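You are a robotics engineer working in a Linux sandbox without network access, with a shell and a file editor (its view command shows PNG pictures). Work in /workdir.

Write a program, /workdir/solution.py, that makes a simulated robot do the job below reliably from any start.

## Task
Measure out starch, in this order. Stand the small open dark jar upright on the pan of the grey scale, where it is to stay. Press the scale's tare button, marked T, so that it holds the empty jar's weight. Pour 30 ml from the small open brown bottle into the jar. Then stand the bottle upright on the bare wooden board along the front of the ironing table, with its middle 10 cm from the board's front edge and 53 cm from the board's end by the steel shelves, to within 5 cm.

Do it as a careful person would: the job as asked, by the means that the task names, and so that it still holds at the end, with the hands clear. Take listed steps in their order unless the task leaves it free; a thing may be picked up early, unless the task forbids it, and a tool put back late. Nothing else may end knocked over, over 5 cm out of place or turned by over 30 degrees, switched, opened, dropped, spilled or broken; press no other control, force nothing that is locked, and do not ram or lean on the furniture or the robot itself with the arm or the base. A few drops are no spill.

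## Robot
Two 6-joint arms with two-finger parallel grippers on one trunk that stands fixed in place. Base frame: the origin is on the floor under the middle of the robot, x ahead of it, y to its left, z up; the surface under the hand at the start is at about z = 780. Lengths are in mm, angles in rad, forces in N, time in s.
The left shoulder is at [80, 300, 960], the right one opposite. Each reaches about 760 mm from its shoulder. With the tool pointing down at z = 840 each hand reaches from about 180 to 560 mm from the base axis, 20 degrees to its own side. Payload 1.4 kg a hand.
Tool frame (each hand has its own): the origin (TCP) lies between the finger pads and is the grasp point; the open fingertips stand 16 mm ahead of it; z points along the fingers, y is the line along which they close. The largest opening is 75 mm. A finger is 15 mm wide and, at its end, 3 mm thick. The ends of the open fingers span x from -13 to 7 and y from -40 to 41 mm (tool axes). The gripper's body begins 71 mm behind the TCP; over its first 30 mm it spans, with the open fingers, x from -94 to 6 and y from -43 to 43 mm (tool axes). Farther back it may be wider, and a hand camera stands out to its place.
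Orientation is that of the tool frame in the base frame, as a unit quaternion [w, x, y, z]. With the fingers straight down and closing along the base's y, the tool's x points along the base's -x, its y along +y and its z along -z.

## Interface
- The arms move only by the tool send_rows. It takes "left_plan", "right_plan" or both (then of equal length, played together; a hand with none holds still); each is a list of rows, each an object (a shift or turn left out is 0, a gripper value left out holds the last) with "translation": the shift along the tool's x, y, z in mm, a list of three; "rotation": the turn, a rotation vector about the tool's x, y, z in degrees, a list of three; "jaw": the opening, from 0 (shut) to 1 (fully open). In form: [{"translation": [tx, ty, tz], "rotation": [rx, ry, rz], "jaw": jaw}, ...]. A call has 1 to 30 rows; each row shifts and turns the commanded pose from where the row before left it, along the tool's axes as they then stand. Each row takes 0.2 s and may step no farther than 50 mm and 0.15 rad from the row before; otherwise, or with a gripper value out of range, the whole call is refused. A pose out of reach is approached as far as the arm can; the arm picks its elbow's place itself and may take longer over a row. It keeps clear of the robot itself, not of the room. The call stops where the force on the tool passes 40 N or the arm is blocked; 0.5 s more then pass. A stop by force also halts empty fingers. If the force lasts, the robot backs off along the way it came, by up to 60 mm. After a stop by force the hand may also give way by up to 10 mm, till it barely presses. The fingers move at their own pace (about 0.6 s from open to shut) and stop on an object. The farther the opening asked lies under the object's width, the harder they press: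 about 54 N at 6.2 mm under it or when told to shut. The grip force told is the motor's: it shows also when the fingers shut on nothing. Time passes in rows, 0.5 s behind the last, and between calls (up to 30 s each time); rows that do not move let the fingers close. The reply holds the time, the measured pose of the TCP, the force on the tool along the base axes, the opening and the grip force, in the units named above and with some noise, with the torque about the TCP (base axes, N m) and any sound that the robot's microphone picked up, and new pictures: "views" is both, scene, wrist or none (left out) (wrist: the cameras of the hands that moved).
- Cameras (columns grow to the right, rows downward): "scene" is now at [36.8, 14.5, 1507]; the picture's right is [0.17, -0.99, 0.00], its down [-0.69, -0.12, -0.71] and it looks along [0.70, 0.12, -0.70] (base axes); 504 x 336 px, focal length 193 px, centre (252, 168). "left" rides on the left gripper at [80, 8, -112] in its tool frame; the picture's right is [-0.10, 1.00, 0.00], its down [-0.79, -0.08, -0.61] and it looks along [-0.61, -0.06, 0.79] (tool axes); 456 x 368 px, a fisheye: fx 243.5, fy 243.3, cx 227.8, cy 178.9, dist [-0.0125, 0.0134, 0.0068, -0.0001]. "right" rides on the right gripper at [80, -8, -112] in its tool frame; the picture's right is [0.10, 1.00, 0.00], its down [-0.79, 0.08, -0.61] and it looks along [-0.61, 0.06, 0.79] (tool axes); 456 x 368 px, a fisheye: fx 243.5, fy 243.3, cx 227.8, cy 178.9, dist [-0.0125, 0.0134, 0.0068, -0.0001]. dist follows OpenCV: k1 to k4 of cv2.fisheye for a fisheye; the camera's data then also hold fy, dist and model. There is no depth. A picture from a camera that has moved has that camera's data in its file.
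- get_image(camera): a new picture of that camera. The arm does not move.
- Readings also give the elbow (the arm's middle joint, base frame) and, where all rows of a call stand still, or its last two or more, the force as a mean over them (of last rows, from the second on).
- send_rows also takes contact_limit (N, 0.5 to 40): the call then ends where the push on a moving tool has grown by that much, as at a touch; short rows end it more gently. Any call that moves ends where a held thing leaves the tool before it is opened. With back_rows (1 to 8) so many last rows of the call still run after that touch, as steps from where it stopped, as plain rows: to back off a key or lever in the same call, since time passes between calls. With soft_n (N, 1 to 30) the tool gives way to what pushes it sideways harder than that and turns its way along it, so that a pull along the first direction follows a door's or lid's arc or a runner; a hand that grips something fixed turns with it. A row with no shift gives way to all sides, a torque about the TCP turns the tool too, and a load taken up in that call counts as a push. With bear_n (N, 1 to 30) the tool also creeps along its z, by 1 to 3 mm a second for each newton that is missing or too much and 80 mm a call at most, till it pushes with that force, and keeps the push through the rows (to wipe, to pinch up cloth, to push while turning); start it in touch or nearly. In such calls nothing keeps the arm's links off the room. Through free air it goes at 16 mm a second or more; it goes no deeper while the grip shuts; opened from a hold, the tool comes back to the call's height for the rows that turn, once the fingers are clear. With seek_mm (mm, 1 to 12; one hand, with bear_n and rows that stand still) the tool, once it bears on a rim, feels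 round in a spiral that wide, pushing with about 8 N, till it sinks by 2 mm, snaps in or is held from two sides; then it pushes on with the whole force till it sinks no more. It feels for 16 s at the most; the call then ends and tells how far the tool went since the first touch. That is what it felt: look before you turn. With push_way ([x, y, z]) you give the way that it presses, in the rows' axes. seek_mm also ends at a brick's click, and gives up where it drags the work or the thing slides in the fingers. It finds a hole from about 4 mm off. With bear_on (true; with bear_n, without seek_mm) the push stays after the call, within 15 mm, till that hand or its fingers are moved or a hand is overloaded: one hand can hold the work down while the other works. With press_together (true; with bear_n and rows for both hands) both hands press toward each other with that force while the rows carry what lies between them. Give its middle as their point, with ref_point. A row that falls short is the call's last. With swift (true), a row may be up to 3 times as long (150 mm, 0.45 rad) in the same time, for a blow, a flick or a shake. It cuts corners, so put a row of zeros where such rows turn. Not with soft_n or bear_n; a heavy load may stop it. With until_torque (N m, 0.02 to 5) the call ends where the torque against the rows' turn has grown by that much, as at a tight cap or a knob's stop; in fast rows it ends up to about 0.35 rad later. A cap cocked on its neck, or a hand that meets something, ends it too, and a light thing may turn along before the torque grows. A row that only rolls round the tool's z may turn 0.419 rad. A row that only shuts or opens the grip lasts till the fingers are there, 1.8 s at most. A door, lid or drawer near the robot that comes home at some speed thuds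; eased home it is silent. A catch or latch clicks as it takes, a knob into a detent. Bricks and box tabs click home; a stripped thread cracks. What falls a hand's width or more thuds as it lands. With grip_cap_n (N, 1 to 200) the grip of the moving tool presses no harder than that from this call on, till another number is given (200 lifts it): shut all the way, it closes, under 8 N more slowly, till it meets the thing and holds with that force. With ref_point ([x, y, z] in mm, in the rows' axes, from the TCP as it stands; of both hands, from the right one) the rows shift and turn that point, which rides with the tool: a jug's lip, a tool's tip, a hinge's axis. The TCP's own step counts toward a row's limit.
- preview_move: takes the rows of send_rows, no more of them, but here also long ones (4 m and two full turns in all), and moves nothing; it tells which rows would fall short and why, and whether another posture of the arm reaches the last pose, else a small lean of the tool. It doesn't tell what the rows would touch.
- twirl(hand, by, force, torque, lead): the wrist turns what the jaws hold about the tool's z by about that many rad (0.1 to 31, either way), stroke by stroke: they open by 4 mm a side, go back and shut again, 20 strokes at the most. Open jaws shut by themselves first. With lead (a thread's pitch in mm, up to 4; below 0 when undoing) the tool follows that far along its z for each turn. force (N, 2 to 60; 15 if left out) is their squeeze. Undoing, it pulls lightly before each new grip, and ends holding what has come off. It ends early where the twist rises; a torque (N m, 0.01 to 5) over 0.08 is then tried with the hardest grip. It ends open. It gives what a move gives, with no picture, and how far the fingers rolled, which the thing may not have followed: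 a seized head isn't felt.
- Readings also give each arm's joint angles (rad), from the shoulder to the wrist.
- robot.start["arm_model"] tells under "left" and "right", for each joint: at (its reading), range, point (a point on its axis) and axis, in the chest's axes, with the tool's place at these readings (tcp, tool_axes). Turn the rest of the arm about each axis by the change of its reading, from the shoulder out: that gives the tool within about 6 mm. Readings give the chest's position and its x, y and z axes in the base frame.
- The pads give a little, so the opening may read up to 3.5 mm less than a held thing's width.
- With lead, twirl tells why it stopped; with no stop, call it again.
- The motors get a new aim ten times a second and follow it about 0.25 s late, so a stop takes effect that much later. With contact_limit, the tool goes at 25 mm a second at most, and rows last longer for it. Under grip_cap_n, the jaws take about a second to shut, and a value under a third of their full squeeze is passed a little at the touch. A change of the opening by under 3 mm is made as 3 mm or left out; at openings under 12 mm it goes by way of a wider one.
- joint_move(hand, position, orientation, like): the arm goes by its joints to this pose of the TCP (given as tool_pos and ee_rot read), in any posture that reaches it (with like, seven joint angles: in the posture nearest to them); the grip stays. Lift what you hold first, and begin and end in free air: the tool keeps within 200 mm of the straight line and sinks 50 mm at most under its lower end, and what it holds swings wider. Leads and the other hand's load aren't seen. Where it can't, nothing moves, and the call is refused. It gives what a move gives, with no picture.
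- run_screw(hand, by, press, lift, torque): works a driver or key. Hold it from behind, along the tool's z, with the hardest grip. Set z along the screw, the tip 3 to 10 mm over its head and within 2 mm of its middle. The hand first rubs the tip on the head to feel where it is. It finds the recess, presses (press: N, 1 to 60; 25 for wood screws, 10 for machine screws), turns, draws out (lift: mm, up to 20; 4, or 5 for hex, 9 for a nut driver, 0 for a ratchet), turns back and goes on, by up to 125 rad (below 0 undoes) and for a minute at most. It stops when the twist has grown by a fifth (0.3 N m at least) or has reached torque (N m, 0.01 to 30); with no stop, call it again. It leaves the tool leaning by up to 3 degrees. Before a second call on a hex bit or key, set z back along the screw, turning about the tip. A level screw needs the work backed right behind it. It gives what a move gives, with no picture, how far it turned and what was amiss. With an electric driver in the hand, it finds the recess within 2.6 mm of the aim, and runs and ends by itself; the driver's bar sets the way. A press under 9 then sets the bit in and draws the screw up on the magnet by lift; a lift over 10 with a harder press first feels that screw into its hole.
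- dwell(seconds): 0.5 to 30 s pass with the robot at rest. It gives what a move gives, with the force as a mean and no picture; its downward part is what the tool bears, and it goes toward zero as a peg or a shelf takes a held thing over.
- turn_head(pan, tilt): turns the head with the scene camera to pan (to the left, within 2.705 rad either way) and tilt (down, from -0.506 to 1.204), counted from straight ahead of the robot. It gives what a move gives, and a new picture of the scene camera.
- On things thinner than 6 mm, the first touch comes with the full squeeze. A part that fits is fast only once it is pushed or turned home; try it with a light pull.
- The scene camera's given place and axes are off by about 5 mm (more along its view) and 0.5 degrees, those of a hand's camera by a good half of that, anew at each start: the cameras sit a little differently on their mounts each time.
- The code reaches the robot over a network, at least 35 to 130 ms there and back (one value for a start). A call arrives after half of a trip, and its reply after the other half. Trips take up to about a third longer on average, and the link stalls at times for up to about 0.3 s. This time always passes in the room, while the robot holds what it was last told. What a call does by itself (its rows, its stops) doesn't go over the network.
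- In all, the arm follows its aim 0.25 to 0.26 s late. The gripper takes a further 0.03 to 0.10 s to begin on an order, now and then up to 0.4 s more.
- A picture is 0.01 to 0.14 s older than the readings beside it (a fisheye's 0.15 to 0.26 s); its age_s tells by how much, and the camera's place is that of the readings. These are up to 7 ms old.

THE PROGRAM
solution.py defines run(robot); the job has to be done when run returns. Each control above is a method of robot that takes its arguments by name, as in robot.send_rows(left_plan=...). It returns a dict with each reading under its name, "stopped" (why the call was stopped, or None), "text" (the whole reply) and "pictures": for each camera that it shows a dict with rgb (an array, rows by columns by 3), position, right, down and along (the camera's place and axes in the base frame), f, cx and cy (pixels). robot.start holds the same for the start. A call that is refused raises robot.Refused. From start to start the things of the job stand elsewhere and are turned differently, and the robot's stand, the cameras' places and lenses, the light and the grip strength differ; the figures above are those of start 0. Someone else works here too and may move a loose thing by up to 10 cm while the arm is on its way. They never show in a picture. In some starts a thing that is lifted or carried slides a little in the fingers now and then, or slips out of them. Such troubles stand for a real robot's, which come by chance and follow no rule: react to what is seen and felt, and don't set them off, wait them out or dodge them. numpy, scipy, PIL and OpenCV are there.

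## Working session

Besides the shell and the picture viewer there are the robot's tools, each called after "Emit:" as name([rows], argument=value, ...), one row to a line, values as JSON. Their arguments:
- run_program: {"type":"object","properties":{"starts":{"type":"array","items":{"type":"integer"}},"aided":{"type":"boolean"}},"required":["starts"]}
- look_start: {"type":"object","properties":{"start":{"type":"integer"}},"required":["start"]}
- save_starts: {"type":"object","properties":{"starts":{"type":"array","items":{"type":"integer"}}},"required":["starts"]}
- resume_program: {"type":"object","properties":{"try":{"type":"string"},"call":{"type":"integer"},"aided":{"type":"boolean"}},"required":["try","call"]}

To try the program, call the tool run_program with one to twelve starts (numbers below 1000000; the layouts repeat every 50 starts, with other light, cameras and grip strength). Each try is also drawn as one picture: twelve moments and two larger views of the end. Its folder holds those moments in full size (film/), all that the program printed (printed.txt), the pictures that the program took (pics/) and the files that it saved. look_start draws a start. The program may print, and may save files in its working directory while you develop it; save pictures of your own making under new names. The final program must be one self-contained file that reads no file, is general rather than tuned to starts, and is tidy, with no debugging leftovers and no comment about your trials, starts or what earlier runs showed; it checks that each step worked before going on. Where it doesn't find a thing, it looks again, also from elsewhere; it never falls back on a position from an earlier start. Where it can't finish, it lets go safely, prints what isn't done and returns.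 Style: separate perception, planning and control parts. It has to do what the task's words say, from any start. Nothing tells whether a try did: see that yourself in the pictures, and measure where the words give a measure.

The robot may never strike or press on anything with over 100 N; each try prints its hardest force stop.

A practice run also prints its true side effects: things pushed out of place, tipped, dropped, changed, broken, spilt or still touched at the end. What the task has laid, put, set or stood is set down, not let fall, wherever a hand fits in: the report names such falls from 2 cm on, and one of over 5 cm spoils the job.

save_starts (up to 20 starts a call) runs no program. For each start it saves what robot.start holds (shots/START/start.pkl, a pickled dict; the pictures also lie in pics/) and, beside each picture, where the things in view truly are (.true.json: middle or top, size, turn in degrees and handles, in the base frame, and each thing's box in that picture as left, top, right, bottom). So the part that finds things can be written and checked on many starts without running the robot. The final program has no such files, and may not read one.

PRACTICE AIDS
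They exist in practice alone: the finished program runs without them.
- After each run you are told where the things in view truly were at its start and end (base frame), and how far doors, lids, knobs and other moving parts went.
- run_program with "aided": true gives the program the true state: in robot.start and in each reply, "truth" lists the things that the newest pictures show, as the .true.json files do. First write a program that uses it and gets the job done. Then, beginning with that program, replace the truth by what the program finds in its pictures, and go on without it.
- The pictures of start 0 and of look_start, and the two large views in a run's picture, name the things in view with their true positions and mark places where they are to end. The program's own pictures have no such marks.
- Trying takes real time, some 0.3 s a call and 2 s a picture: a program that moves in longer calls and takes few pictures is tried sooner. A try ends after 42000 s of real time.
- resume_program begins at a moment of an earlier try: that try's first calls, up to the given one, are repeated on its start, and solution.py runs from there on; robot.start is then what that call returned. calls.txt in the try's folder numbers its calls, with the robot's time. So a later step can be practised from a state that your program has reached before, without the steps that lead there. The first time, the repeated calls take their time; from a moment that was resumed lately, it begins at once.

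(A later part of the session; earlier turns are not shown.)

```bash
cd /workdir; cat src/c_plan.py
```

```text
# ======================================================================================
# Planning
# ======================================================================================

class Kinematics:
    """Closed-form kinematics of one arm: a turning base, three pitch joints, a swing and a roll."""

    def __init__(self, model, chest):
        used = [i for i, (low, high) in enumerate(model["range"]) if high > low]
        self.zero = np.array(model["at"])[used]
        self.limits = np.array(model["range"])[used]
        points = np.array(model["point"])[used] + chest
        axes = unit(np.array(model["axis"])[used])
        tool = Pose(np.array(model["tcp"]) + chest, Rotation.from_matrix(np.array(model["tool_axes"]).T).as_matrix())
        wrist = points[5] + axes[5] * ((points[4] - points[5]) @ axes[5])
        ahead = np.cross(axes[1], UP)
        links = np.diff([points[1], points[2], points[3], wrist], axis=0)
        self.root = np.array([points[0, 0], points[0, 1], points[1, 2]])
        self.shoulder_ahead = (points[1] - self.root) @ ahead
        self.lengths = np.hypot(links @ ahead, links[:, 2])
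        self.wrist = tool.local(wrist)
        self.signs = np.sign([axes[0, 2], 1, 1, 1, axes[4] @ ahead, axes[5] @ tool.axis])
        self.home = self._solve(tool)[0]

    def _solve(self, pose):
        wrist = pose.apply(self.wrist)
        heading = np.arctan2(wrist[1] - self.root[1], wrist[0] - self.root[0])
        ahead = level(heading)
        aside = np.array([-ahead[1], ahead[0], 0.0])
        dip = np.arctan2(-pose.axis[2], pose.axis @ ahead)
        swing = np.arcsin(np.clip(pose.axis @ aside, -1.0, 1.0))
        swing_axis = ahead * np.sin(dip) + UP * np.cos(dip)
        roll = np.arctan2(pose.R[:, 1] @ swing_axis, -pose.R[:, 0] @ swing_axis)
        upper, fore, last = self.lengths
        knuckle = wrist - last * (ahead * np.cos(dip) - UP * np.sin(dip))
        shoulder = self.root + self.shoulder_ahead * ahead
        reach = knuckle - shoulder
        span = np.hypot(reach @ ahead, reach[2])
        bend = np.arccos(np.clip((span ** 2 - upper ** 2 - fore ** 2) / (2 * upper * fore), -1.0, 1.0))
        rise = np.arctan2(reach[2], reach @ ahead) + np.arctan2(fore * np.sin(bend), upper + fore * np.cos(bend))
        elbow = shoulder + upper * (ahead * np.cos(rise) + UP * np.sin(rise))
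        angles = np.array([heading, -rise, bend, dip + rise - bend, swing, roll])
        return angles, upper + fore - span, (elbow, knuckle, wrist, swing_axis)

    def posture(self, pose):
        return self._solve(pose)[0]

    def slack(self, pose):
        """How far a pose lies inside the reach: degrees to a joint's end, or mm of arm to spare."""
        angles, spare, _ = self._solve(pose)
        readings = self.zero + self.signs * (angles - self.home)
        return min(np.degrees(np.minimum(readings - self.limits[:, 0], self.limits[:, 1] - readings)).min(), spare)

    def balls(self, pose):
        """Balls (x, y, z, radius) that cover the forearm and the wrist."""
        elbow, knuckle, wrist, swing_axis = self._solve(pose)[2]
        forearm = [[*(elbow + (knuckle - elbow) * share), 38.0] for share in np.linspace(0.0, 1.0, 6)]
        return np.array([*forearm, [*wrist, 36.0], [*(wrist + 50.0 * swing_axis), 38.0], [*((wrist + knuckle) / 2), 36.0]])

    def pose(self, angles):
        heading, droop, bend, cock, swing, roll = angles
        ahead = level(heading)
        wrist = self.root + self.shoulder_ahead * ahead
        for length, dip in zip(self.lengths, np.cumsum([droop, bend, cock])):
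            wrist = wrist + length * (ahead * np.cos(dip) - UP * np.sin(dip))
        R = aim(heading, droop + bend + cock) @ turn([-swing, 0.0, 0.0]) @ turn([0.0, 0.0, roll])
        return Pose(wrist - R @ self.wrist, R)

    def heading_to(self, point):
        return np.arctan2(point[1] - self.root[1], point[0] - self.root[0])


def hand_balls(gap):
    """Balls (x, y, z, radius) in the tool frame that cover the fingers, the body and the camera."""
    balls = []
    for z in np.linspace(-65.0, 14.0, 7):
        share = (16.0 - z) / 81.0
        far = np.interp(z, [-60, -50, -30, 0, 16], [-98, -75, -48, -20, -13])
        thick = 1.5 + 11.0 * share
        for x in np.linspace(far + thick, 6.0 - thick, 2 + int(4 * share)):
            balls += [[x, side * (gap / 2 + thick), z, thick] for side in (-1, 1)]
    for z, half in ((-80.0, max(45.0, gap / 2 + 27.0)), (-100.0, 45.0)):
        balls += [[x, y, z, 11.0] for x in np.linspace(-88.0, -4.0, 6) for y in np.linspace(10 - half, half - 10, 6)]
    balls += [[-44.0, 0.0, z, 31.0] for z in np.linspace(-125.0, -200.0, 4)]
    balls += [[x, 0.0, -125.0, 9.0] for x in np.linspace(-5.0, 60.0, 5)]
    balls += [[83.0, y, -121.0, 18.0] for y in (-8.0, 8.0)]
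    return np.array(balls)


def box_distance(points, low, high):
    out = np.maximum(np.asarray(low) - points, points - np.asarray(high))
    return np.linalg.norm(np.maximum(out, 0.0), axis=1) + np.minimum(out.max(axis=1), 0.0)


def vessel_distance(points, vessel, pose):
    local = pose.local(points)
    out = np.column_stack([np.hypot(local[:, 0], local[:, 1]) - vessel.radius, local[:, 2] - vessel.height])
    return np.linalg.norm(np.maximum(out, 0.0), axis=1) + np.minimum(out.max(axis=1), 0.0)


class Room:
    """What is known of the workplace, and how near a set of balls comes to it."""

    def __init__(self, board, scale, vessels):
        self.board, self.scale, self.vessels = board, scale, dict(vessels)

    def with_vessel(self, vessel, pose):
        return Room(self.board, self.scale, {**self.vessels, vessel: pose})

    def shifted(self, by):
        vessels = {vessel: pose.shifted(by) for vessel, pose in self.vessels.items()}
        return Room(Board(self.board.pose.shifted(by)), self.scale.shifted(by), vessels)

    def gap_round(self, vessel, pose):
        skin = pose.apply(vessel.surface())
        return self.clearance(np.column_stack([skin, np.zeros(len(skin))]), vessel)

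    def clearance(self, balls, skip=None):
        """The least gap to the furniture and to the vessels but one."""
        points, far = balls[:, :3], 3000.0
        on_board, on_scale = self.board.pose.local(points), self.scale.local(points)
        beside = self.board.pose.local(self.scale.p)[1] - 220.0
        gaps = [
            box_distance(points, [-far, -405.0, 835.0], [162.0, 405.0, 895.0]),
            box_distance(on_board, [self.board.depth, -far, -far], [far, far, 12.0]),
            box_distance(on_board, [self.board.depth, -far, -far], [far, beside, 170.0]),
            box_distance(on_board, [100.0, 15.0, -far], [far, far, far]),
            box_distance(on_scale, [105.0, -110.0, -far], [far, 110.0, 330.0]),
        ]
        slope = (on_scale - TARE_AT) @ -TARE_PUSH
        body = np.maximum(box_distance(on_scale, [BODY_FRONT, -BODY_HALF, -far], [far, BODY_HALF, -14.0]), slope)
        pan = box_distance(on_scale, [*-PAN_HALF, -14.0], [*PAN_HALF, 0.0])
        gaps += [body, pan, box_distance(on_board, [0.0, -far, -far], [far, far, 0.0])]
        gaps += [vessel_distance(points, v, pose) for v, pose in self.vessels.items() if v is not skip]
        return float((np.min(gaps, axis=0) - balls[:, 3]).min())


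@dataclass(frozen=True)
class Load:
    """A held vessel and its pose in the tool frame."""
    vessel: Vessel
    pose: Pose

    @property
    def flipped(self):
        return self.pose.axis[0] > 0.0

    @property
    def secure(self):
        """Whether the pads still lie well on the vessel's straight wall."""
        pads = self.pose.inverse().p
        return np.hypot(pads[0], pads[1]) < 15.0 and 20.0 < pads[2] < 62.0

    def tilt(self, tool):
        return angle_between((tool @ self.pose).axis, UP)

    def righted(self, tool, most_tilt):
        """The tool turned by as little as leaves the vessel within a tilt."""
        about = unit(np.cross((tool @ self.pose).axis, UP))
        return Pose(tool.p, turn(about * max(self.tilt(tool) - most_tilt, 0.0)) @ tool.R)


def gripped(vessel, tool, foot):
    """The load that a standing vessel becomes once the fingers have centred it."""
    local = tool.inverse() @ foot
    axis, closing = unit(local.axis * [1.0, 0.0, 1.0]), np.array([0.0, 1.0, 0.0])
    return Load(vessel, Pose(local.p * [1.0, 0.0, 1.0], np.column_stack([np.cross(closing, axis), closing, axis])))


def side_hold(vessel, pitch_degrees, height, flipped=False):
    """A vessel held by its sides. Flipped, the camera is above and the palm clear of the mouth."""
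    R = aim(0.0, rad(pitch_degrees)) @ turn(UP * np.pi * flipped)
    return Load(vessel, Pose(UP * height, R).inverse())


PLAIN_HOLDS = {vessel: [side_hold(vessel, pitch, height) for pitch in (60, 70, 50, 80, 42)]
               for vessel, height in ((JAR, 42.0), (BOTTLE, 48.0))}
PAN_HOLDS = [side_hold(JAR, pitch, 42.0) for pitch in (45, 52, 39)]
POURING_HOLD = side_hold(BOTTLE, 52, 43.0, flipped=True)


@dataclass(frozen=True)
class Grip:
    """A hold, the heading of the line along which the fingers close, and the margin that this leaves the arm."""
    load: Load
    heading: float
    margin: float = -np.inf

    def tool_pose(self, foot):
        tool = self.load.pose.inverse()
        spin = self.heading - np.arctan2(tool.R[1, 1], tool.R[0, 1])
        return Pose(foot.p, turn_onto(UP, foot.axis) @ turn(UP * spin)) @ tool


def safest(options):
    return max(options, key=lambda option: option.margin)


STANDOFF = 95.0
LIFT = 35.0
CARRY_TILT = rad(52.0)
LEAST_SLACK = 5.0
LEAST_GAP, WIDE_GAP = 7.0, 32.0
FAIR_MARGIN = 6.0


class Planner:
    """Poses and paths for one arm."""

    def __init__(self, kinematics):
        self.kin = kinematics
        self.open_hand, self.full_hand = hand_balls(75.0), hand_balls(49.0)

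    def gap(self, room, pose, load=None, skip=None):
        """How near the arm, the hand and its load come to the surroundings at a pose."""
        hand = self.full_hand if load else self.open_hand
        balls = np.vstack([self.kin.balls(pose), np.column_stack([pose.apply(hand[:, :3]), hand[:, 3]])])
        if load:
            return min(room.clearance(balls, load.vessel), room.gap_round(load.vessel, pose @ load.pose))
        return room.clearance(balls, skip)

    def margin(self, room, pose, skip, spare=0.0):
        """One figure for slack in the joints and gap to the surroundings; below 0 a pose is not to be used."""
        slack = self.kin.slack(pose)
        if slack < LEAST_SLACK:
            return -np.inf
        gap = self.gap(room, pose, skip=skip) - spare
        return min(2.0 * (slack - LEAST_SLACK), gap - LEAST_GAP, 14.0) + 0.05 * min(slack, 40.0) + 0.02 * min(gap, 40.0)

    def rated(self, room, foot, grip):
        """A grip with the margin for reaching, closing and lifting it (or lowering, opening and leaving).

        The first pose is reached before the hand's camera has looked, so it needs more room."""
        at = grip.tool_pose(foot)
        rolled_away_from_scale = grip.load.flipped and self.kin.posture(at)[5] > 0.0
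        margin = -np.inf if rolled_away_from_scale else np.inf
        for pose, spare in ((at, 0.0), (at.backed(STANDOFF), 12.0), (at.backed(STANDOFF / 2), 0.0), (at.shifted(UP * LIFT), 0.0)):
            if margin >= 0.0:
                margin = min(margin, self.margin(room, pose, grip.load.vessel, spare))
        return replace(grip, margin=margin)

    def best_grip(self, room, foot, load):
        return safest(self.rated(room, foot, Grip(load, heading)) for heading in rad(np.arange(0.0, 360.0, 7.5)))

    def sweep(self, start, goal, count, load=None):
        """Poses from start to goal with all joints moving evenly, but for what keeps a load from tipping too far."""
        first, last = self.kin.posture(start), self.kin.posture(goal)
        poses = [self.kin.pose(first + (last - first) * share) for share in np.linspace(0.0, 1.0, count)]
        if load:
            most = max(CARRY_TILT, load.tilt(start), load.tilt(goal))
            poses = [load.righted(pose, most) for pose in poses]
        return poses

    def route(self, room, start, goal, load=None):
        """The poses to sweep through on the way to a goal: straight there if that is clear, else over the top.

        Near its ends the way may be as tight as the ends themselves are."""
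        def raised(pose, by):
            for inward in (0.0, 40.0, 80.0, 120.0):
                high = pose.shifted(UP * by - inward * level(self.kin.heading_to(pose.p)))
                if self.kin.slack(high) >= LEAST_SLACK:
                    return high
            return pose

        def gap_at(pose):
            if self.kin.slack(pose) < -3.0:
                return -np.inf
            allowance = max(short * max(1.0 - end.level_distance(pose) / 80.0, 0.0) for end, short in ends)
            return self.gap(room, pose, load) + allowance

        ends = [(end, max(WIDE_GAP + 4.0 - self.gap(room, end, load), 0.0)) for end in (start, goal)]
        best = (-np.inf, None)
        for top in (0.0, 880.0, 920.0, 960.0, 1000.0, 1040.0, 1080.0):
            stops = [start] + [raised(end, top - end.p[2]) for end in (start, goal) if top > end.p[2] + 10.0] + [goal]
            least = min(gap_at(pose) for a, b in zip(stops, stops[1:]) for pose in self.sweep(a, b, 14, load))
            best = max(best, (least, stops), key=lambda entry: entry[0])
            if least >= WIDE_GAP:
                break
        if best[0] < LEAST_GAP:
            raise Trouble("there is no clear way for the arm")
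        return best[1][1:]


# The lip is kept low over the jar's rim, as near as the bottle's shoulder allows at each tilt.
AIM_TILT, MOST_TILT = rad(72.0), rad(106.0)
LIP_HEIGHTS = (rad([52.0, 70.0, 80.0, 90.0]), [62.0, 21.0, 14.0, 12.0])
LIP_BEFORE = 8.0
POUR_STANDOFF = 50.0


@dataclass(frozen=True)
class Pour:
    """The tool's pose for each tilt of the held bottle, with the lip kept over the jar's mouth.

    side is where round the bottle's mouth the lip lies; heading is the way that the mouth points."""
    load: Load
    side: float
    heading: float
    mouth: np.ndarray
    margin: float = -np.inf

    def tool_pose(self, tilt):
        axis = self.load.pose.axis
        ahead = unit(UP - axis * axis[2])
        spout = ahead * np.cos(self.side) + np.cross(axis, ahead) * np.sin(self.side)
        axis_now = level(self.heading) * np.sin(tilt) + UP * np.cos(tilt)
        spout_now = level(self.heading) * np.cos(tilt) - UP * np.sin(tilt)
        R = (np.column_stack([spout_now, np.cross(axis_now, spout_now), axis_now])
             @ np.column_stack([spout, np.cross(axis, spout), axis]).T)
        lip = self.load.pose.p + axis * BOTTLE.height + spout * BOTTLE.mouth
        return Pose(self.mouth + UP * np.interp(tilt, *LIP_HEIGHTS) - level(self.heading) * LIP_BEFORE - R @ lip, R)

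    @property
    def standoff(self):
        return self.tool_pose(CARRY_TILT).backed(POUR_STANDOFF)


def plan_pour(planner, room, load):
    """The way of pouring that keeps the hand farthest from the jar and the joints from their ends."""
    jar = room.vessels[JAR]

    def rated(pour):
        poses = [pour.standoff, *(pour.tool_pose(tilt) for tilt in (CARRY_TILT, AIM_TILT, rad(86.0), rad(100.0)))]
        return replace(pour, margin=min(planner.margin(room, pose, BOTTLE) for pose in poses))

    return safest(rated(Pour(load, -rad(side), planner.kin.heading_to(jar.p) - rad(offset), jar.apply(UP * JAR.height)))
                  for side in range(20, 71, 10) for offset in range(70, 131, 10))


def plan_pan_spot(planner, room):
    """A place near the pan's middle where the jar can be set down and poured into, and the holds that get it there."""
    options = []
    for share in np.linspace(0.0, 1.0, 6):
        spot = room.scale @ standing(-56.0 * share, -60.0 * share, 0.0)
        grips = [planner.best_grip(room, spot, hold) for hold in PAN_HOLDS]
        margin = min(safest(grips).margin, plan_pour(planner, room.with_vessel(JAR, spot), POURING_HOLD).margin)
        options.append((min(margin, 2 * FAIR_MARGIN), spot, [g.load for g in grips if g.margin >= min(margin, FAIR_MARGIN)]))
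    margin, spot, holds = max(options, key=lambda option: option[0])
    if margin < 0.0:
        raise Trouble("the scale stands out of reach")
    return spot, holds


@dataclass(frozen=True)
class Carry:
    """Which hand takes a vessel and how, and where it sets it down, if it does."""
    hand: str
    grip: Grip
    to: Pose
    margin: float


HANDOVER = standing(410.0, 90.0)


def free_spots(room, vessel, near):
    """Places on the bare board between the arms that have room for a vessel, the nearest to a point first."""
    spots = [standing(x, y) for x in range(330, 500, 20) for y in range(-10, 240, 30)]
    spots = [spot for spot in spots if 50.0 < room.board.pose.local(spot.p)[0] < Board.depth - 50.0
             and room.gap_round(vessel, spot.shifted(UP * 60.0)) > 35.0]
    return sorted(spots, key=lambda spot: np.linalg.norm(spot.p - near))


def plain_grips(planners, room, vessel):
    """Every (hand, grip) in which a vessel can be taken from where it stands."""
    grips = [(hand, planner.best_grip(room, room.vessels[vessel], hold))
             for hand, planner in planners.items() for hold in PLAIN_HOLDS[vessel]]
    return [(hand, grip) for hand, grip in grips if grip.margin >= 0.0]


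def plan_carry(planners, room, grips, to):
    """The first of some grips that sets a vessel down at a place with a fair margin, else the safest."""
    carries = [Carry(None, None, to, -np.inf)]
    for hand, grip in sorted(grips, key=lambda entry: -min(entry[1].margin, 2 * FAIR_MARGIN)):
        if carries[-1].margin < min(grip.margin, 2 * FAIR_MARGIN):
            carries.append(Carry(hand, grip, to, min(grip.margin, planners[hand].best_grip(room, to, grip.load).margin)))
    return safest(carries)


def plan_fetch(planners, room, hand, holds):
    """The next carry on a vessel's way into a hand: that hand's own grip, or first a move to where it can reach."""
    vessel = holds[0].vessel

    def grip_at(foot):
        return safest(planners[hand].best_grip(room, foot, hold) for hold in holds)

    direct = grip_at(room.vessels[vessel])
    best = Carry(hand, direct, None, direct.margin)
    if direct.margin < FAIR_MARGIN:
        grips = plain_grips(planners, room, vessel)
        for spot in free_spots(room, vessel, HANDOVER.p)[:30]:
            onward = grip_at(spot).margin
            if onward > max(best.margin, direct.margin + 3.0, 0.0):
                relay = plan_carry(planners, room, grips, spot)
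                if min(relay.margin, onward) > max(best.margin, direct.margin + 3.0):
                    best = replace(relay, margin=min(relay.margin, onward))
            if best.margin >= 2 * FAIR_MARGIN:
                break
    return best


def plan_clearing(planners, room):
    """A carry that takes the bottle well away from the jar, if it stands close to it."""
    jar, bottle = room.vessels[JAR], room.vessels[BOTTLE]
    grips = plain_grips(planners, room, BOTTLE) if bottle.level_distance(jar) < 130.0 else []
    spots = [spot for spot in free_spots(room, BOTTLE, bottle.p) if spot.level_distance(jar) > 150.0]
    return safest(plan_carry(planners, room, grips, spot) for spot in spots[:8] or [bottle])


def plan_rest(planner, room, load, wish, enough):
    """The place and grip for setting a load down: as wished if that leaves enough margin, else as near as may be."""
    close = [wish.shifted(level(heading) * distance) for distance in (8.0, 16.0) for heading in rad([0.0, 45.0, -45.0, 90.0])]
    best = (None, Grip(load, 0.0))
    for spot in [wish, *close, *free_spots(room, load.vessel, wish.p)]:
        if room.gap_round(load.vessel, spot.shifted(UP * 60.0)) > 12.0:
            best = max(best, (spot, planner.best_grip(room, spot, load)), key=lambda entry: entry[1].margin)
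        if best[1].margin >= enough:
            break
    if best[1].margin < 0.0:
        raise Trouble(f"there is no place to set the {load.vessel.name} down")
    return best


def parking(side):
    """Where a hand waits, high and to its own side (1 left, -1 right), out of the head's view of the table."""
    return Pose(np.array([280.0, side * 440.0, 1030.0]), aim(side * rad(35.0), rad(70.0)))


def lookout(side):
    """From where a hand's camera looks along the board, toward the other hand's side."""
    return Pose(np.array([390.0, 130.0 + side * 250.0, 1030.0]), aim(0.0, rad(72.0)) @ turn(UP * side * np.pi / 2))


def pressing_pose(scale, button):
    """The tool with the tips of its shut fingers on the tare button."""
    way = scale.R @ TARE_PUSH
    R = aim(np.arctan2(way[1], way[0]), -np.arcsin(way[2]))
    return Pose(button - R @ FINGERTIP, R)


def head_turn_for(view, point):
    """Pan and tilt that put a point near the picture's upper right corner, where the lens shows it largest."""
    way, wish = unit(point - view.pose.p), unit(np.array([*(0.66 * view.centre * [1.0, -1.0] / view.focal), 1.0]))

    def misfit(angles):
        axes = aim(*angles)
        return np.array([-way @ axes[:, 1], way @ axes[:, 0], way @ axes[:, 2]]) - wish

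    return least_squares(misfit, [0.5, 0.9], bounds=([-2.0, 0.0], [2.0, 1.2])).x
```

```bash
cd /workdir; cat src/d_ctrl.py src/e_job.py
```

```text
# ======================================================================================
# Control
# ======================================================================================

ROWS_PER_CALL = 30
LONGEST_ROW = 25.0
HELD_GAPS = (38.0, 54.0)

# Friction makes each joint trail its command by about this much, so commands lead by it.
# The lead changes sides within REVERSAL of a joint's way back.
JOINT_PLAY = rad([0.1, 0.6, 0.25, 0.2, 0.3, 0.15])
REVERSAL = rad(0.6)


class Head:
    def __init__(self, robot):
        self.robot = robot

    def look(self, pan, tilt):
        return View(self.robot.turn_head(pan=float(pan), tilt=float(tilt))["pictures"]["scene"])

    def picture(self):
        return self.robot.get_image(camera="scene")["pictures"]["scene"]


class Hand:
    """One arm with its gripper and camera. All moves are sent as steps from the pose that was last measured."""

    def __init__(self, robot, name):
        self.robot, self.name = robot, name
        self.side = 1.0 if name == "left" else -1.0
        self.plan = Planner(Kinematics(robot.start["arm_model"][name], np.array(robot.start["chest position"])))
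        self.load = None
        self.lead = np.zeros(6)
        self._read(robot.start)

    def _read(self, reply):
        w, x, y, z = reply[self.name + "_ee_rot"]
        self.pose = Pose(np.array(reply[self.name + "_tool_pos"], float), Rotation.from_quat([x, y, z, w]).as_matrix())
        self.gap = reply[self.name + "_finger_gap"]
        return reply

    def _send(self, rows, **options):
        reply = self._read(self.robot.send_rows(**{self.name + "_plan": rows}, **options))
        if self.load and not self.holds():
            lost, self.load = self.load.vessel, None
            raise Trouble(f"the {lost.name} has left the fingers")
        if reply["stopped"]:
            raise Trouble(f"the {self.name} arm was stopped: {reply['stopped']}")
        return reply

    def holds(self):
        return HELD_GAPS[0] < self.gap < HELD_GAPS[1]

    def look(self, past_hand=True):
        """A view from the hand's camera; past the hand, the fingers and their load are left out of it."""
        view = View(self.robot.get_image(camera=self.name)["pictures"][self.name])
        if past_hand:
            for side in (-1, 1):
                view.hide(self.pose.apply(finger_outline(self.gap, side)), 9)
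            if self.load:
                view.hide((self.pose @ self.load.pose).apply(self.load.vessel.surface()), 3)
        return view

    def follow(self, poses, **options):
        """One row from each pose to the next."""
        postures = [self.plan.kin.posture(pose) for pose in poses]
        commands = []
        for before, posture in zip(postures[:1] + postures, postures):
            self.lead = np.clip(self.lead + 2.0 * (posture - before) / REVERSAL, -1.0, 1.0)
            commands.append(self.plan.kin.pose(posture + self.lead * JOINT_PLAY))
        steps = [a.inverse() @ b for a, b in zip(commands, commands[1:])]
        return self._send([{"translation": step.p.tolist(), "rotation": np.degrees(turn_vector(step.R)).tolist()}
                           for step in steps], **options)

    def play(self, path, speed):
        """Follow a finely sampled path at up to speed mm/s, easing in and out."""
        lengths = [max(d, 250.0 * a) for d, a in (one.gap_to(other) for one, other in zip(path, path[1:]))]
        along = np.concatenate([[0.0], np.cumsum(lengths) + 1e-6 * np.arange(1, len(path))])
        step = min(0.2 * speed, LONGEST_ROW)
        breaks = np.linspace(0.0, along[-1], int(along[-1] // (step * (ROWS_PER_CALL - 6))) + 2)
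        for begin, end in zip(breaks, breaks[1:]):
            count = int(np.ceil((end - begin) / step)) + (3 if end - begin > step else 0)
            pace = np.minimum(np.minimum(np.arange(1, count + 1), np.arange(count, 0, -1)), 4.0)
            places = np.interp(begin + (end - begin) * np.cumsum([0.0, *pace]) / pace.sum(), along, np.arange(len(path)))
            index = np.minimum(places.astype(int), len(path) - 2)
            self.follow([path[i].toward(path[i + 1], place - i) for i, place in zip(index, places)])

    def line(self, goal, speed=80.0):
        self.play([self.pose, goal], speed)

    def sweep(self, goal):
        self.play(self.plan.sweep(self.pose, goal, 40, self.load), 80.0 if self.load else 160.0)

    def rise(self):
        higher = self.pose.shifted(UP * 40.0)
        if higher.p[2] < TABLE_Z + 300.0 and self.plan.kin.slack(higher) > 0.0:
            self.line(higher, 40.0)

    def peek(self, lookout):
        """A view from a place high over the table; the hand comes back."""
        home = self.pose
        self.sweep(lookout)
        view = self.look()
        self.sweep(home)
        return view

    def reach(self, goal, speed=80.0, within=2.0):
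        """Go straight to a pose, and take out what the soft joints leave between it and the tool."""
        for most_left in (28.0, 16.0, 9.0, 9.0):
            distance, angle = self.pose.gap_to(goal)
            if distance < within and angle < rad(0.8):
                return
            self.line(goal, speed)
            if self.pose.gap_to(goal)[0] > max(most_left, within):
                raise Trouble(f"the {self.name} arm did not get where it was sent")

    def travel(self, room, goal, within=4.0):
        for stop in self.plan.route(room, self.pose, goal, self.load):
            self.sweep(stop)
        self.reach(goal, within=within)

    def press(self, way, force, most):
        """Creep along a direction till the tool bears on something with a force."""
        start = self.pose.p
        while (self.pose.p - start) @ way < most:
            before = self.pose.p
            self._send([{}] * 6, bear_n=force, push_way=(way @ self.pose.R).tolist())
            if (self.pose.p - before) @ way < 1.5:
                return
        raise Trouble(f"the {self.name} hand met nothing")

    def jaws(self, opening):
        self._send([{"jaw": opening}] + [{}] * 3)

    def release(self):
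        self.load = None
        self.jaws(1.0)

    def wait(self, seconds):
        self._read(self.robot.dwell(seconds=seconds))


# ======================================================================================
# The job: look, choose the next action from what is seen, do it, and look again
# ======================================================================================

WANTED_GRAMS = 30
BRISK_TIP, GENTLE_TIP = rad(2.0), rad(0.5)
GOAL_FROM_FRONT, GOAL_FROM_END, GOAL_WITHIN = 100.0, 530.0, 30.0
SURVEY_TURNS = ((0.1, 0.9), (0.3, 0.8), (-0.15, 0.8), (0.55, 0.75), (0.2, 1.05))
MOST_ACTIONS = 20
ARM_GIVE, MOST_DRIFT = 4.0, 20.0


class Job:
    def __init__(self, robot):
        self.refusal = robot.Refused
        self.head = Head(robot)
        self.hands = {name: Hand(robot, name) for name in ("left", "right")}
        self.planners = {name: hand.plan for name, hand in self.hands.items()}
        self.board = self.room = self.doubted = None
        self.views = []
        self.tared = self.poured = False

    # ---- looking ----

    def sightings(self):
        """Views of the table, each taken when it is first asked for: from the head, then from the hands."""
        looks = [partial(self.head.look, *head_turn) for head_turn in SURVEY_TURNS]
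        looks += [partial(hand.peek, lookout(hand.side)) for hand in self.hands.values()]
        for index, look in enumerate(looks):
            if index == len(self.views):
                self.views.append(look())
            yield self.views[index]

    def locate(self, name, finder, fair, sure):
        """Where a thing is, from one sure sighting or from two fair ones that agree."""
        seen = []
        for view in self.sightings():
            pose, score = finder(view)
            if score >= sure or (score >= fair and any(pose.gap_to(other)[0] < 25.0 for other in seen)):
                return pose
            if score >= fair:
                seen.append(pose)
        raise Trouble(f"the {name} is not to be seen")

    def survey(self):
        self.views = []
        board = self.board = self.board or Board(self.locate("board", find_board, 0.38, 1.0))
        scale = self.locate("scale", lambda view: find_scale(view, board), 0.4, 0.55)
        jar = self.locate("jar", lambda view: best_of([find_on_pan(view, JAR, scale), find_on_table(view, JAR, board)]), 0.45, 0.62)
        bottle = self.locate("bottle", lambda view: find_on_table(view, BOTTLE, board), 0.3, 0.55)
        self.room = Room(board, scale, {JAR: jar, BOTTLE: bottle})

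    def see_vessel(self, hand, vessel, guess, reach):
        pose = find_near(hand.look(), vessel, guess, reach)
        if pose is None:
            raise Trouble(f"the {vessel.name} is not where it was")
        return pose

    def check_unmoved(self, hand, grip, found):
        """A hand finds a vessel a little off by its arm's own error, or because it has been moved meanwhile.

        Where a move would matter, the head has to look again and see it at the same place."""
        vessel = grip.load.vessel
        seen = self.room.vessels[vessel]
        if self.doubted is None or self.doubted.level_distance(seen) > 12.0:
            moved = seen.shifted((found.p - seen.p) * LEVEL)
            if moved.level_distance(seen) > 1.5 * MOST_DRIFT or hand.plan.rated(self.room, moved, grip).margin < 0.0:
                self.doubted = seen
                raise Trouble(f"the {vessel.name} may have been moved")

    def see_load(self, hand):
        """Measure how the vessel sits in the fingers now."""
        pose, score = find_held(hand.look(past_hand=False), hand.load.vessel, hand.pose, hand.load.pose)
        if score >= 0.45:
            hand.load = replace(hand.load, pose=pose)

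    def see_button(self, hand, guess, trust):
        """A picture tells the tare button's bearing well but its distance poorly, so that is trusted only in part."""
        view, scale = hand.look(), self.room.scale
        found, score = find_button(view, scale.shifted(guess - scale.apply(TARE_AT)))
        if score < 0.5:
            raise Trouble("the tare button is not to be seen")
        return view.on_plane(view.project(found.p), guess + trust * (found.p - guess), found.axis)

    def face_display(self):
        head_turn = head_turn_for(self.views[0], self.room.scale.apply(DISPLAY_AT))
        return Display(self.head.look(*head_turn), self.room.scale)

    def weight(self, display):
        for _ in range(3):
            grams = display.read(self.head.picture())
            if grams is not None:
                return grams
        raise Trouble("the display cannot be read")

    # ---- handling ----

    def unfold(self):
        for hand in self.hands.values():
            hand.line(hand.pose.shifted(UP * 80.0))
            hand.sweep(parking(hand.side))

    def park(self, hand):
        if hand.pose.gap_to(parking(hand.side))[0] > 40.0:
            hand.travel(self.room, parking(hand.side), within=15.0)

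    def pick(self, hand, grip):
        """Take a vessel and lift it.

        Where the fingers find it tells how far this arm's readings are off; the room is shifted to suit them.
        Returns that shift."""
        vessel = grip.load.vessel
        seen = self.room.vessels[vessel]
        hand.travel(self.room, grip.tool_pose(seen).backed(STANDOFF))
        foot = self.see_vessel(hand, vessel, seen, 40.0)
        self.check_unmoved(hand, grip, foot)
        try:
            for standoff, within in ((STANDOFF, 6.0), (45.0, 2.0), (0.0, 2.0)):
                hand.reach(grip.tool_pose(foot).backed(standoff), 60.0, within)
                foot = self.see_vessel(hand, vessel, foot, 10.0)
            hand.reach(grip.tool_pose(foot), 30.0, within=3.0)
            load = gripped(vessel, hand.pose, foot)
            hand.jaws(0.0)
            if not hand.holds():
                raise Trouble(f"the fingers missed the {vessel.name}")
        except Trouble:
            self.leave(hand)
            raise
        drift = np.clip(0.85 * (foot.p - seen.p), -MOST_DRIFT, MOST_DRIFT) * LEVEL
        self.room, hand.load = self.room.shifted(drift), load
        hand.reach(hand.pose.shifted(UP * LIFT), 40.0, within=5.0)
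        self.see_load(hand)
        return drift

    def leave(self, hand):
        hand.release()
        hand.line(hand.pose.backed(STANDOFF), 60.0)

    def put(self, hand, wish, margin=FAIR_MARGIN):
        """Stand the load at a place, or as near to it as the arm gets with a margin."""
        foot, grip = plan_rest(hand.plan, self.room, hand.load, wish, margin)
        hand.travel(self.room, grip.tool_pose(foot).shifted(UP * LIFT))
        self.see_load(hand)
        hand.reach(replace(grip, load=hand.load).tool_pose(foot).shifted(UP * 22.0), 40.0, within=3.5)
        self.set_down(hand, 70.0)

    def set_down(self, hand, most):
        """Lower the load by touch and let go of it."""
        hand.press(-UP, 2.0, most)
        self.room = self.room.with_vessel(hand.load.vessel, hand.pose @ hand.load.pose)
        self.leave(hand)

    def carry(self, carry):
        hand = self.hands[carry.hand]
        drift = self.pick(hand, carry.grip)
        self.put(hand, carry.to.shifted(drift), 0.0)

    # ---- the steps ----

    def goal(self):
        return standing(*self.room.board.spot(GOAL_FROM_FRONT, GOAL_FROM_END))

    def jar_in_place(self):
        on_pan = self.room.scale.local(self.room.vessels[JAR].p)[2] > -20.0
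        return on_pan and (self.poured or plan_pour(self.planners["right"], self.room, POURING_HOLD).margin >= 0.0)

    def bottle_at_goal(self):
        return self.room.vessels[BOTTLE].level_distance(self.goal()) < GOAL_WITHIN

    def stand_jar(self):
        spot, holds = plan_pan_spot(self.planners["right"], self.room)
        carry = plan_fetch(self.planners, self.room, "right", holds)
        if carry.margin < 0.0:
            carry = plan_clearing(self.planners, self.room)
        if carry.margin < 0.0:
            raise Trouble("the jar cannot be reached")
        self.carry(replace(carry, to=carry.to or spot))

    def tare(self):
        hand, scale = self.hands["right"], self.room.scale
        display = self.face_display()
        button = scale.apply(TARE_AT)
        hand.travel(self.room, pressing_pose(scale, button).backed(75.0))
        hand.jaws(0.0)
        button, trust = self.see_button(hand, button, 0.8), 0.4
        hand.reach(pressing_pose(scale, button).backed(45.0), 50.0, within=3.0)
        try:
            for force in (8.0, 14.0, 22.0):
                button = self.see_button(hand, button, trust)
                hand.reach(pressing_pose(scale, button).backed(18.0), 50.0, within=1.5)
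                hand.press(hand.pose.axis, force, 50.0)
                button, trust = hand.pose.backed(ARM_GIVE).apply(FINGERTIP), 0.0
                hand.line(hand.pose.backed(50.0), 50.0)
                hand.wait(1.0)
                if self.weight(display) == 0:
                    self.tared = True
                    return
            raise Trouble("the scale did not take the tare")
        finally:
            hand.line(hand.pose.backed(30.0))
            hand.release()

    def aim_lip(self, hand, pour, reach):
        """The pour, set right by one look at the bottle in the fingers and at the jar's mouth."""
        self.see_load(hand)
        if not hand.load.secure:
            raise Trouble("the bottle has slid too far in the fingers")
        jar = self.see_vessel(hand, JAR, Pose(pour.mouth, self.room.scale.R) @ standing(0.0, 0.0, -JAR.height), reach)
        return replace(pour, load=hand.load, mouth=jar.apply(UP * JAR.height))

    def run_up(self, hand, pour, display, dry_till):
        """Tip the bottle till the display shows the wanted weight: briskly at first, gently once the starch runs.

        Returns the tilt that it took; whatever happens, the stream is cut off and the bottle is back at AIM_TILT."""
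        tilt, grams = AIM_TILT, self.weight(display)
        try:
            while grams < WANTED_GRAMS:
                if tilt > MOST_TILT:
                    raise Trouble("the bottle gives no more")
                tilt += BRISK_TIP if grams == 0 or tilt < dry_till else GENTLE_TIP
                grams = display.read(hand.follow([hand.pose, pour.tool_pose(tilt)], views="scene")["pictures"]["scene"])
                if grams is None:
                    grams = self.weight(display)
        finally:
            hand.follow([pour.tool_pose(value) for value in np.linspace(tilt, AIM_TILT, 2 + int((tilt - AIM_TILT) / rad(5.0)))])
        return tilt

    def meter(self, hand, pour, display):
        """Pour till the display, at rest, shows the wanted weight."""
        dry_till = AIM_TILT
        for _ in range(4):
            pour = self.aim_lip(hand, pour, 10.0)
            hand.reach(pour.tool_pose(AIM_TILT), 40.0, within=2.5)
            dry_till = self.run_up(hand, pour, display, dry_till) - rad(5.0)
            hand.wait(2.0)
            grams = self.weight(display)
            if grams >= WANTED_GRAMS:
                self.poured = True
                print(f"The scale shows {grams} g of starch.")
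                return hand.play([hand.pose, *(pour.tool_pose(tilt) for tilt in (rad(64.0), CARRY_TILT)), pour.standoff], 50.0)
        raise Trouble("the weight does not rise")

    def pour(self):
        carry = plan_fetch(self.planners, self.room, "right", [POURING_HOLD])
        if carry.margin < 0.0:
            raise Trouble("the bottle cannot be reached")
        if carry.to:
            return self.carry(carry)
        hand, display = self.hands["right"], self.face_display()
        self.pick(hand, carry.grip)
        pour = plan_pour(hand.plan, self.room, hand.load)
        if pour.margin < -FAIR_MARGIN:
            raise Trouble("the bottle sits wrongly in the fingers for pouring")
        hand.travel(self.room, pour.standoff)
        for tilt, reach in ((CARRY_TILT, 40.0), (rad(64.0), 10.0), (AIM_TILT, 10.0)):
            pour = self.aim_lip(hand, pour, reach)
            hand.reach(pour.tool_pose(tilt), 40.0, within=4.0)
        self.meter(hand, pour, display)
        self.put(hand, self.goal())

    def stand_bottle(self):
        carry = plan_carry(self.planners, self.room, plain_grips(self.planners, self.room, BOTTLE), self.goal())
        if carry.margin < 0.0:
            raise Trouble("the bottle cannot be brought to its place")
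        self.carry(carry)

    # ---- the whole ----

    def open_steps(self):
        steps = (("stand the jar on the pan", self.stand_jar, self.room and self.jar_in_place()),
                 ("tare the scale", self.tare, self.tared),
                 ("pour the starch", self.pour, self.poured),
                 ("stand the bottle on the board", self.stand_bottle, self.room and self.bottle_at_goal()))
        return [(words, action) for words, action, done in steps if not done]

    def free_hands(self):
        """Bring the hands, empty and open, to their parking places from wherever the last action left them."""
        for hand in self.hands.values():
            try:
                if hand.load:
                    self.put(hand, self.goal() if self.poured else HANDOVER)
                elif hand.gap < 60.0:
                    hand.release()
                self.park(hand)
            except Trouble:
                hand.rise()
                raise

    def let_go(self):
        """The last resort: what is still held is righted and lowered where it is."""
        for hand in self.hands.values():
            if hand.load:
                hand.line(hand.load.righted(hand.pose, 0.0), 40.0)
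                self.set_down(hand, 350.0)
                hand.rise()

    def next_action(self):
        """Look, and do the first thing that is still to be done; returns whether nothing was."""
        self.free_hands()
        self.survey()
        steps = self.open_steps()
        if steps:
            steps[0][1]()
        return not steps

    def attempt(self, action):
        try:
            return action()
        except (Trouble, self.refusal) as trouble:
            print(f"Trouble: {trouble}.")
            return False

    def work(self):
        self.attempt(self.unfold)
        if any(self.attempt(self.next_action) for _ in range(MOST_ACTIONS)):
            return print("Done.")
        for action in (self.free_hands, self.let_go, self.survey):
            self.attempt(action)
        for words, _ in self.open_steps():
            print(f"Not done: {words}.")


def run(robot):
    Job(robot).work()
```

```bash
cd /workdir; cat dev/mk.sh dev/tail.py; sed -n 200,300p runs/020_start102/log.txt | cut -c1-220; ls runs/020_start102 runs/020_start102/*/ | head -100
```

```text
cd /workdir; cat src/a_head.py src/b1_view.py src/b2_find.py src/c_plan.py src/d_ctrl.py src/e_job.py > solution.py
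if [ "$1" != final ]; then cat dev/tail.py >> solution.py; echo "$1" >> solution.py; fi
python3 -c "import solution"


# ---------------- development logging ----------------
import pickle, time as _time
np.set_printoptions(precision=1, suppress=True, linewidth=200)
LOG, LINES, STATE = [], [], dict(t=0.0, truth={}, calls=0, pic=None)
NAME = {'jar': 'small dark jar', 'bottle': 'brown starch bottle'}
def say(*a): LINES.append('%4d %6.1f ' % (STATE['calls'], STATE['t']) + ' '.join(('%.2f' % x if isinstance(x, (float, np.floating)) else str(x)) for x in a))
_print = print
def print(*a): say('##', *a); _print('[%d %.0fs]' % (STATE['calls'], STATE['t']), *a)
class Spy:
    def __init__(s, r): s.r = r; s.start = r.start; s.Refused = r.Refused
    def __getattr__(s, n):
        def f(**k):
            r = getattr(s.r, n)(**k); STATE['calls'] += 1; STATE['t'] = r.get('time', STATE['t'])
            if r.get('truth'): STATE['truth'] = {t['name']: t for t in r['truth']}
            for c, p in (r.get('pictures') or {}).items(): STATE['pic'] = p
            h = 'left' if 'left_plan' in k else 'right'
            extra = [l for l in r.get('text','').split('\n') if not l.startswith(('left_', 'right_', 'time', 'chest', 'head')) and l.strip() and 'allow a turn' not in l]
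            if n == 'send_rows' and (VERBOSE or 'bear_n' in k or r['stopped'] or any('sound' in l or 'short' in l for l in extra)):
                say('   ', h[0], len(k[h + '_plan']), k.get('bear_n', ''), np.array(r[h + '_tool_pos']), 'F', np.array(r[h + '_wrist_force']), 'gap', r[h + '_finger_gap'], r['stopped'] or '', ' | '.join(extra)[:260])
            if n == 'send_rows': MOVES.append((STATE['calls'], h, k, {q: r[q] for q in r if q.startswith(h)}, r['stopped']))
            if STATE.get('pour') and n == 'send_rows':
                pour, hand = STATE['pour']; w, x, y, z = r['right_ee_rot']; b = Pose(np.array(r['right_tool_pos']), Rotation.from_quat([x, y, z, w]).as_matrix()) @ pour.load.pose
                lip = b.apply(UP * BOTTLE.height) + BOTTLE.mouth * unit(b.axis * b.axis[2] - UP) - pour.mouth
                STATE['lip'] = (np.degrees(angle_between(b.axis, UP)), *(lip @ turn(UP * pour.heading))); STATE['trace'].append(STATE['lip'])
            return r
        return f
MOVES = []
VERBOSE = False
def true_of(v):
    t = STATE['truth'].get(NAME[v.name]); return (np.array(t['centre']), t['tilt']) if t else ''
def keep(tag, **k): LOG.append(dict(tag=tag, pic=STATE['pic'], call=STATE['calls'], truth=STATE['truth'], **k)); return '#%d' % (len(LOG) - 1)
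_close_look, _find_held, _find_button, _read = close_look, find_held, find_button, Display.read
_find_near = find_near
def find_near(view, vessel, guess, reach):
    STATE['first'] = True; r = _find_near(view, vessel, guess, reach)
    if STATE.pop('rivals', None): say('    rivals', sorted(STATE.pop('rv'))[-3:], r is not None)
    return r
def close_look(view, vessel, guess, reach, *a):
    p, s = _close_look(view, vessel, guess, reach, *a)
    if not STATE.pop('first', False):
        STATE['rivals'] = True; STATE.setdefault('rv', []).append((round(s, 2), round(p.level_distance(STATE['p'])) if p else -1)); return p, s
    STATE['p'] = p
    say('  look', keep('look', vessel=vessel.name, pose=(p.p, p.R), guess=(guess.p, guess.R), reach=reach, score=s, clear=np.packbits(view.clear)), vessel.name, s, 'mid', p.apply(UP * vessel.height / 2), 'd', p.p - guess.p, 'lean', np.degrees(p.axis[:2]), true_of(vessel)); return p, s
def find_held(view, vessel, tool, guess):
    p, s = _find_held(view, vessel, tool, guess); w = tool @ p
    say('  held', keep('held', vessel=vessel.name, pose=(w.p, w.R), tool=(tool.p, tool.R), guess=(guess.p, guess.R), score=s), vessel.name, s, 'mid', p.apply(UP * vessel.height / 2), 'top', p.apply(UP * vessel.height), 'ang %.1f' % np.degrees(np.arctan2(p.axis[0], -p.axis[2])), 'at', w.apply(UP * vessel.height / 2), true_of(vessel)); return p, s
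def find_button(view, *a):
    p, s = _find_button(view, *a); say('  button', keep('button', pose=p and (p.p, p.R), score=s), s, p and p.p); return p, s
def read(self, picture):
    g = _read(self, picture); m = sorted(self.matches(picture).values())
    face = sample(np.asarray(picture['rgb']), self.pixels, cv2.INTER_CUBIC); LOG.append(dict(tag='display', face=face, grams=g, t=STATE['t']))
    T = STATE['truth'].get(NAME['bottle']); say('  display', g, m[-1], m[-2], T['tilt'] if T else '', np.array(STATE.get('lip', ()))); return g
Display.read = read
def _wrap(name):
    f = getattr(Job, name)
    def g(self, *a):
        if name == 'locate':
            def finder(view, _f=a[1]):
                p, s = _f(view); say('  find', a[0], s, p.p); return p, s
            return f(self, a[0], finder, *a[2:])
        say(name, *[getattr(x, 'name', None) or getattr(x, 'p', None) if not isinstance(x, Pose) else x.p for x in a if isinstance(x, (Hand, Pose))], *['m%.0f' % x.margin for x in a if hasattr(x, 'margin')]); r = f(self, *a)
        if name == 'survey': say('  truth', keep('survey'), true_of(JAR), true_of(BOTTLE), 'goal', self.goal().p)
        return r
    setattr(Job, name, g)
for _n in ('survey', 'locate', 'pick', 'put', 'tare', 'meter', 'stand_jar', 'stand_bottle', 'pour'): _wrap(_n)
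_meter = Job.run_up
def meter(self, hand, pour, display, dry):
    STATE['pour'] = (pour, hand); STATE['trace'] = []
    try: return _meter(self, hand, pour, display, dry)
    finally:
        T = np.array([t for t in STATE['trace'] if t[0] > 79]).reshape(-1, 4); STATE['pour'] = None; STATE['lip'] = ()
        if len(T): say('  lip', T.min(0), T.max(0))
Job.run_up = meter
_reach = Hand.reach
def reach(self, goal, *a, **k):
    errs = []; f = self.line
    def line(g, *b): f(g, *b); errs.append(np.round(self.pose.p - g.p).astype(int).tolist())
    self.line = line
    try: _reach(self, goal, *a, **k)
    finally: del self.line; say('    reach', self.name[0], goal.p, errs)
Hand.reach = reach
_run = run
def run(robot):
    try: _run(Spy(robot))
    finally:
        open('log.txt', 'w').write('\n'.join(LINES) + '\n'); pickle.dump(LOG, open('log.pkl', 'wb')); pickle.dump(MOVES, open('moves.pkl', 'wb'))
FAKE_MOVE = FAKE_SLIP = False
_survey = Job.survey
def survey(self):
    _survey(self)
    steps = self.open_steps()
    if not FAKE_MOVE or not steps: return
    rng = STATE.setdefault('rng', np.random.default_rng(int(abs(self.room.scale.p[0]) * 1000)))
    key = steps[0][0]; n = STATE[key] = STATE.get(key, 0) + 1
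    V = {'stand the jar on the pan': JAR, 'pour the starch': BOTTLE}.get(key)
    if V and n % 2 == 1 and n < 6:
        for _ in range(50):
            by = level(rng.uniform(0, 6.28)) * rng.uniform(25, 100); p = self.room.vessels[V].shifted(by)
            if 30 < self.board.pose.local(p.p)[0] < 255 and self.room.gap_round(V, p.shifted(UP * 50)) > 15:
                self.room = self.room.with_vessel(V, p); say('## fake move', V.name, by); break
Job.survey = survey
_see_load = Job.see_load
def see_load(self, hand):
    _see_load(self, hand)
    key = 'slip' + hand.load.vessel.name; n = STATE[key] = STATE.get(key, 0) + 1
    if FAKE_SLIP and (hand.load.vessel.name, n) in FAKE_SLIP:
        say('## fake slip', hand.load.vessel.name)
        if hand.load.vessel is BOTTLE: hand.line(hand.pose.shifted(-UP * 20), 40.)
        hand.robot.send_rows(**{hand.name + '_plan': [{'jaw': 0.8}, {}, {}, {}, {'translation': (UP * 25 @ hand.pose.R).tolist()}, {'translation': (UP * 20 @ hand.pose.R).tolist()}, {}]})
        hand._read(hand.robot.send_rows(**{hand.name + '_plan': [{'jaw': 0.0}, {}, {}]}))
Job.see_load = see_load
 164  354.7     reach r [418.2  89.9 870.3] [[0, -2, -4]]
 165  354.7   held #45 bottle 0.68 mid [ 1.5  0.5 -6.7] top [ 31.9   1.  -45.2] ang 38.3 at [415.4  89.  872.1] (array([416.,  84., 859.]), 0)
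 167  363.1     reach r [ 597.3 -133.  1037.5] []
 168  363.1   held #46 bottle 0.64 mid [ 0.6  2.5 -1.1] top [ 30.8   2.5 -39.7] ang 38.0 at [ 592.2 -134.7 1038.1] (array([ 591., -135., 1040.]), 53)
 169  363.1   look #47 jar 0.75 mid [ 620.3 -181.2  925.5] d [ 1.5 -6.9 -0.6] lean [-3.3 -2.5] (array([ 617., -178.,  926.]), 3)
 170  366.8     reach r [ 617.8 -127.8  999.7] [[-1, 1, -1]]
 171  366.8   held #48 bottle 0.64 mid [ 0.2  2.9 -0.9] top [ 30.4   2.5 -39.6] ang 38.0 at [ 614.6 -128.9  998.3] (array([ 614., -130., 1002.]), 53)
 172  366.8   look #49 jar 0.73 mid [ 618.9 -179.3  925.8] d [-2.   5.4  0.3] lean [-2.4 -2.7] (array([ 617., -178.,  926.]), 3)
 173  370.5     reach r [ 617.2 -122.9  983. ] [[1, 0, -1]]
 174  370.5   held #50 bottle 0.66 mid [ 1.  4. -1.] top [ 30.2   3.4 -40.5] ang 36.4 at [ 614.8 -125.   980.5] (array([ 614., -127.,  983.]), 65)
 175  370.5   look #51 jar 0.68 mid [ 619.5 -181.4  927.6] d [-0.4 -0.6  1.8] lean [-2.6  1. ] (array([ 617., -178.,  926.]), 3)
 176  374.1     reach r [ 618.  -120.8  977.8] [[1, -2, -1]]
 176  374.1 meter right m10
 177  374.1   held #52 bottle 0.71 mid [ 3.9  1.6 -4.8] top [ 32.8   1.1 -44.6] ang 36.0 at [ 618.  -128.7  977.2] (array([ 615., -127.,  979.]), 75)
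 178  374.1   look #53 jar 0.72 mid [ 619.6 -180.2  925.4] d [-0.7  0.2 -2.2] lean [-2.9  1.5] (array([ 617., -178.,  926.]), 3)
 179  377.0     reach r [ 615.8 -115.2  972.8] [[0, -2, 1]]
 180  377.0   display 0 0.97 0.92 76 []
 181  378.0   display 0 0.97 0.92 77 [73.9 -9.3 -0.2 17. ]
 182  378.8   display 0 0.97 0.92 79 [75.6 -9.6 -0.2 17.2]
 183  379.7   display 0 0.97 0.92 82 [78.4 -8.5  0.1 15.1]
 184  380.6   display 0 0.97 0.92 83 [79.8 -7.6  0.4 15.6]
 185  381.4   display 0 0.97 0.92 85 [82.1 -7.9 -0.5 12.9]
 186  382.3   display 0 0.97 0.92 87 [83.7 -8.1  0.1 13.9]
 187  383.2   display 10 0.96 0.93 89 [86.3 -6.8  0.4 11.9]
 188  384.1   display 10 0.96 0.93 89 [86.4 -7.4 -0.3 13.4]
 189  384.9   display 15 0.96 0.93 90 [87.1 -8.6 -1.1 13.2]
 190  385.8   display 15 0.96 0.93 90 [87.3 -8.4  0.3 13.9]
 191  386.6   display 20 0.97 0.94 91 [88.2 -8.1  1.2 15.1]
 192  387.5   display 20 0.97 0.94 92 [88.7 -8.1  1.  14.4]
 193  388.6   display 25 0.97 0.94 92 [88.8 -8.   0.1  9.3]
 194  389.4   display 25 0.97 0.94 92 [89.5 -8.3 -0.9  8.2]
 195  390.3   display 25 0.97 0.94 93 [89.9 -7.8 -1.3  8.4]
 196  391.2   display 30 0.97 0.93 94 [90.7 -8.2  1.5 16.3]
 197  392.6   lip [79.8 -8.6 -1.3  8.2] [90.7 -6.8  1.5 16.3]
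 199  395.3   display 30 0.97 0.93 76 []
 199  395.3 ## The scale shows 30 g of starch.
 200  399.5 put right [372.1 113.7 780. ]
 204  409.2     reach r [380.2 115.4 857.9] [[-1, -1, -5], [0, -1, -3]]
 205  409.2   held #72 bottle 0.60 mid [ 1.   2.  -2.2] top [ 30.9   1.6 -41.1] ang 37.6 at [379.3 113.1 857.4] (array([380., 110., 849.]), 3)
 209  414.1     reach r [381.2 115.5 848.8] [[0, 1, 9], [-1, -1, -4], [0, -1, -5], [0, -1, -1]]
 210  416.0     r 6 2.00 [383.2 119.7 848.4] F [1.8 5.2 0.8] gap 45.50  
 217  433.8     reach r [ 280. -440. 1030.] [[-2, -1, -4], [0, 1, 1]]
 217  433.8 survey
 218  435.1   find scale 0.71 [ 635.7 -155.9  893.3]
 218  435.1   find jar 0.89 [ 613.9 -178.3  892.2]
 218  435.1   find bottle 0.60 [375.4 112.1 780. ]
 218  435.1   truth #73 (array([ 617., -178.,  926.]), 3) (array([378., 116., 829.]), 0) goal [365.2 108.3 780. ]
 218  435.1 ## Done.
runs/020_start102:
calls.txt
film
film.png
log.pkl
log.txt
moves.pkl
pics
printed.txt
solution.py

runs/020_start102/film/:
00_0s.png
01_36s.png
02_90s.png
03_140s.png
04_186s.png
05_266s.png
06_367s.png
07_380s.png
08_383s.png
09_387s.png
10_391s.png
11_435s.png

runs/020_start102/pics/:
000_left.json
000_left.png
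000_right.json
000_right.png
000_scene.json
000_scene.png
007_scene.json
007_scene.png
008_scene.json
008_scene.png
011_right.json
011_right.png
014_scene.json
014_scene.png
015_scene.json
015_scene.png
018_right.json
018_right.png
020_right.json
020_right.png
024_right.json
024_right.png
026_right.json
026_right.png
032_right.json
032_right.png
041_scene.json
041_scene.png
042_scene.json
042_scene.png
046_right.json
046_right.png
049_scene.json
049_scene.png
050_scene.json
050_scene.png
054_right.json
054_right.png
057_right.json
057_right.png
061_right.json
061_right.png
063_right.json
063_right.png
068_right.json
068_right.png
073_right.json
073_right.png
084_scene.json
084_scene.png
085_scene.json
085_scene.png
086_scene.json
086_scene.png
089_right.json
089_right.png
092_right.json
092_right.png
103_scene.json
103_scene.png
107_scene.json
107_scene.png
108_scene.json
108_scene.png
110_left.json
110_left.png
114_scene.json
114_scene.png
115_scene.json
115_scene.png
118_left.json
118_left.png
120_left.json
120_left.png
```

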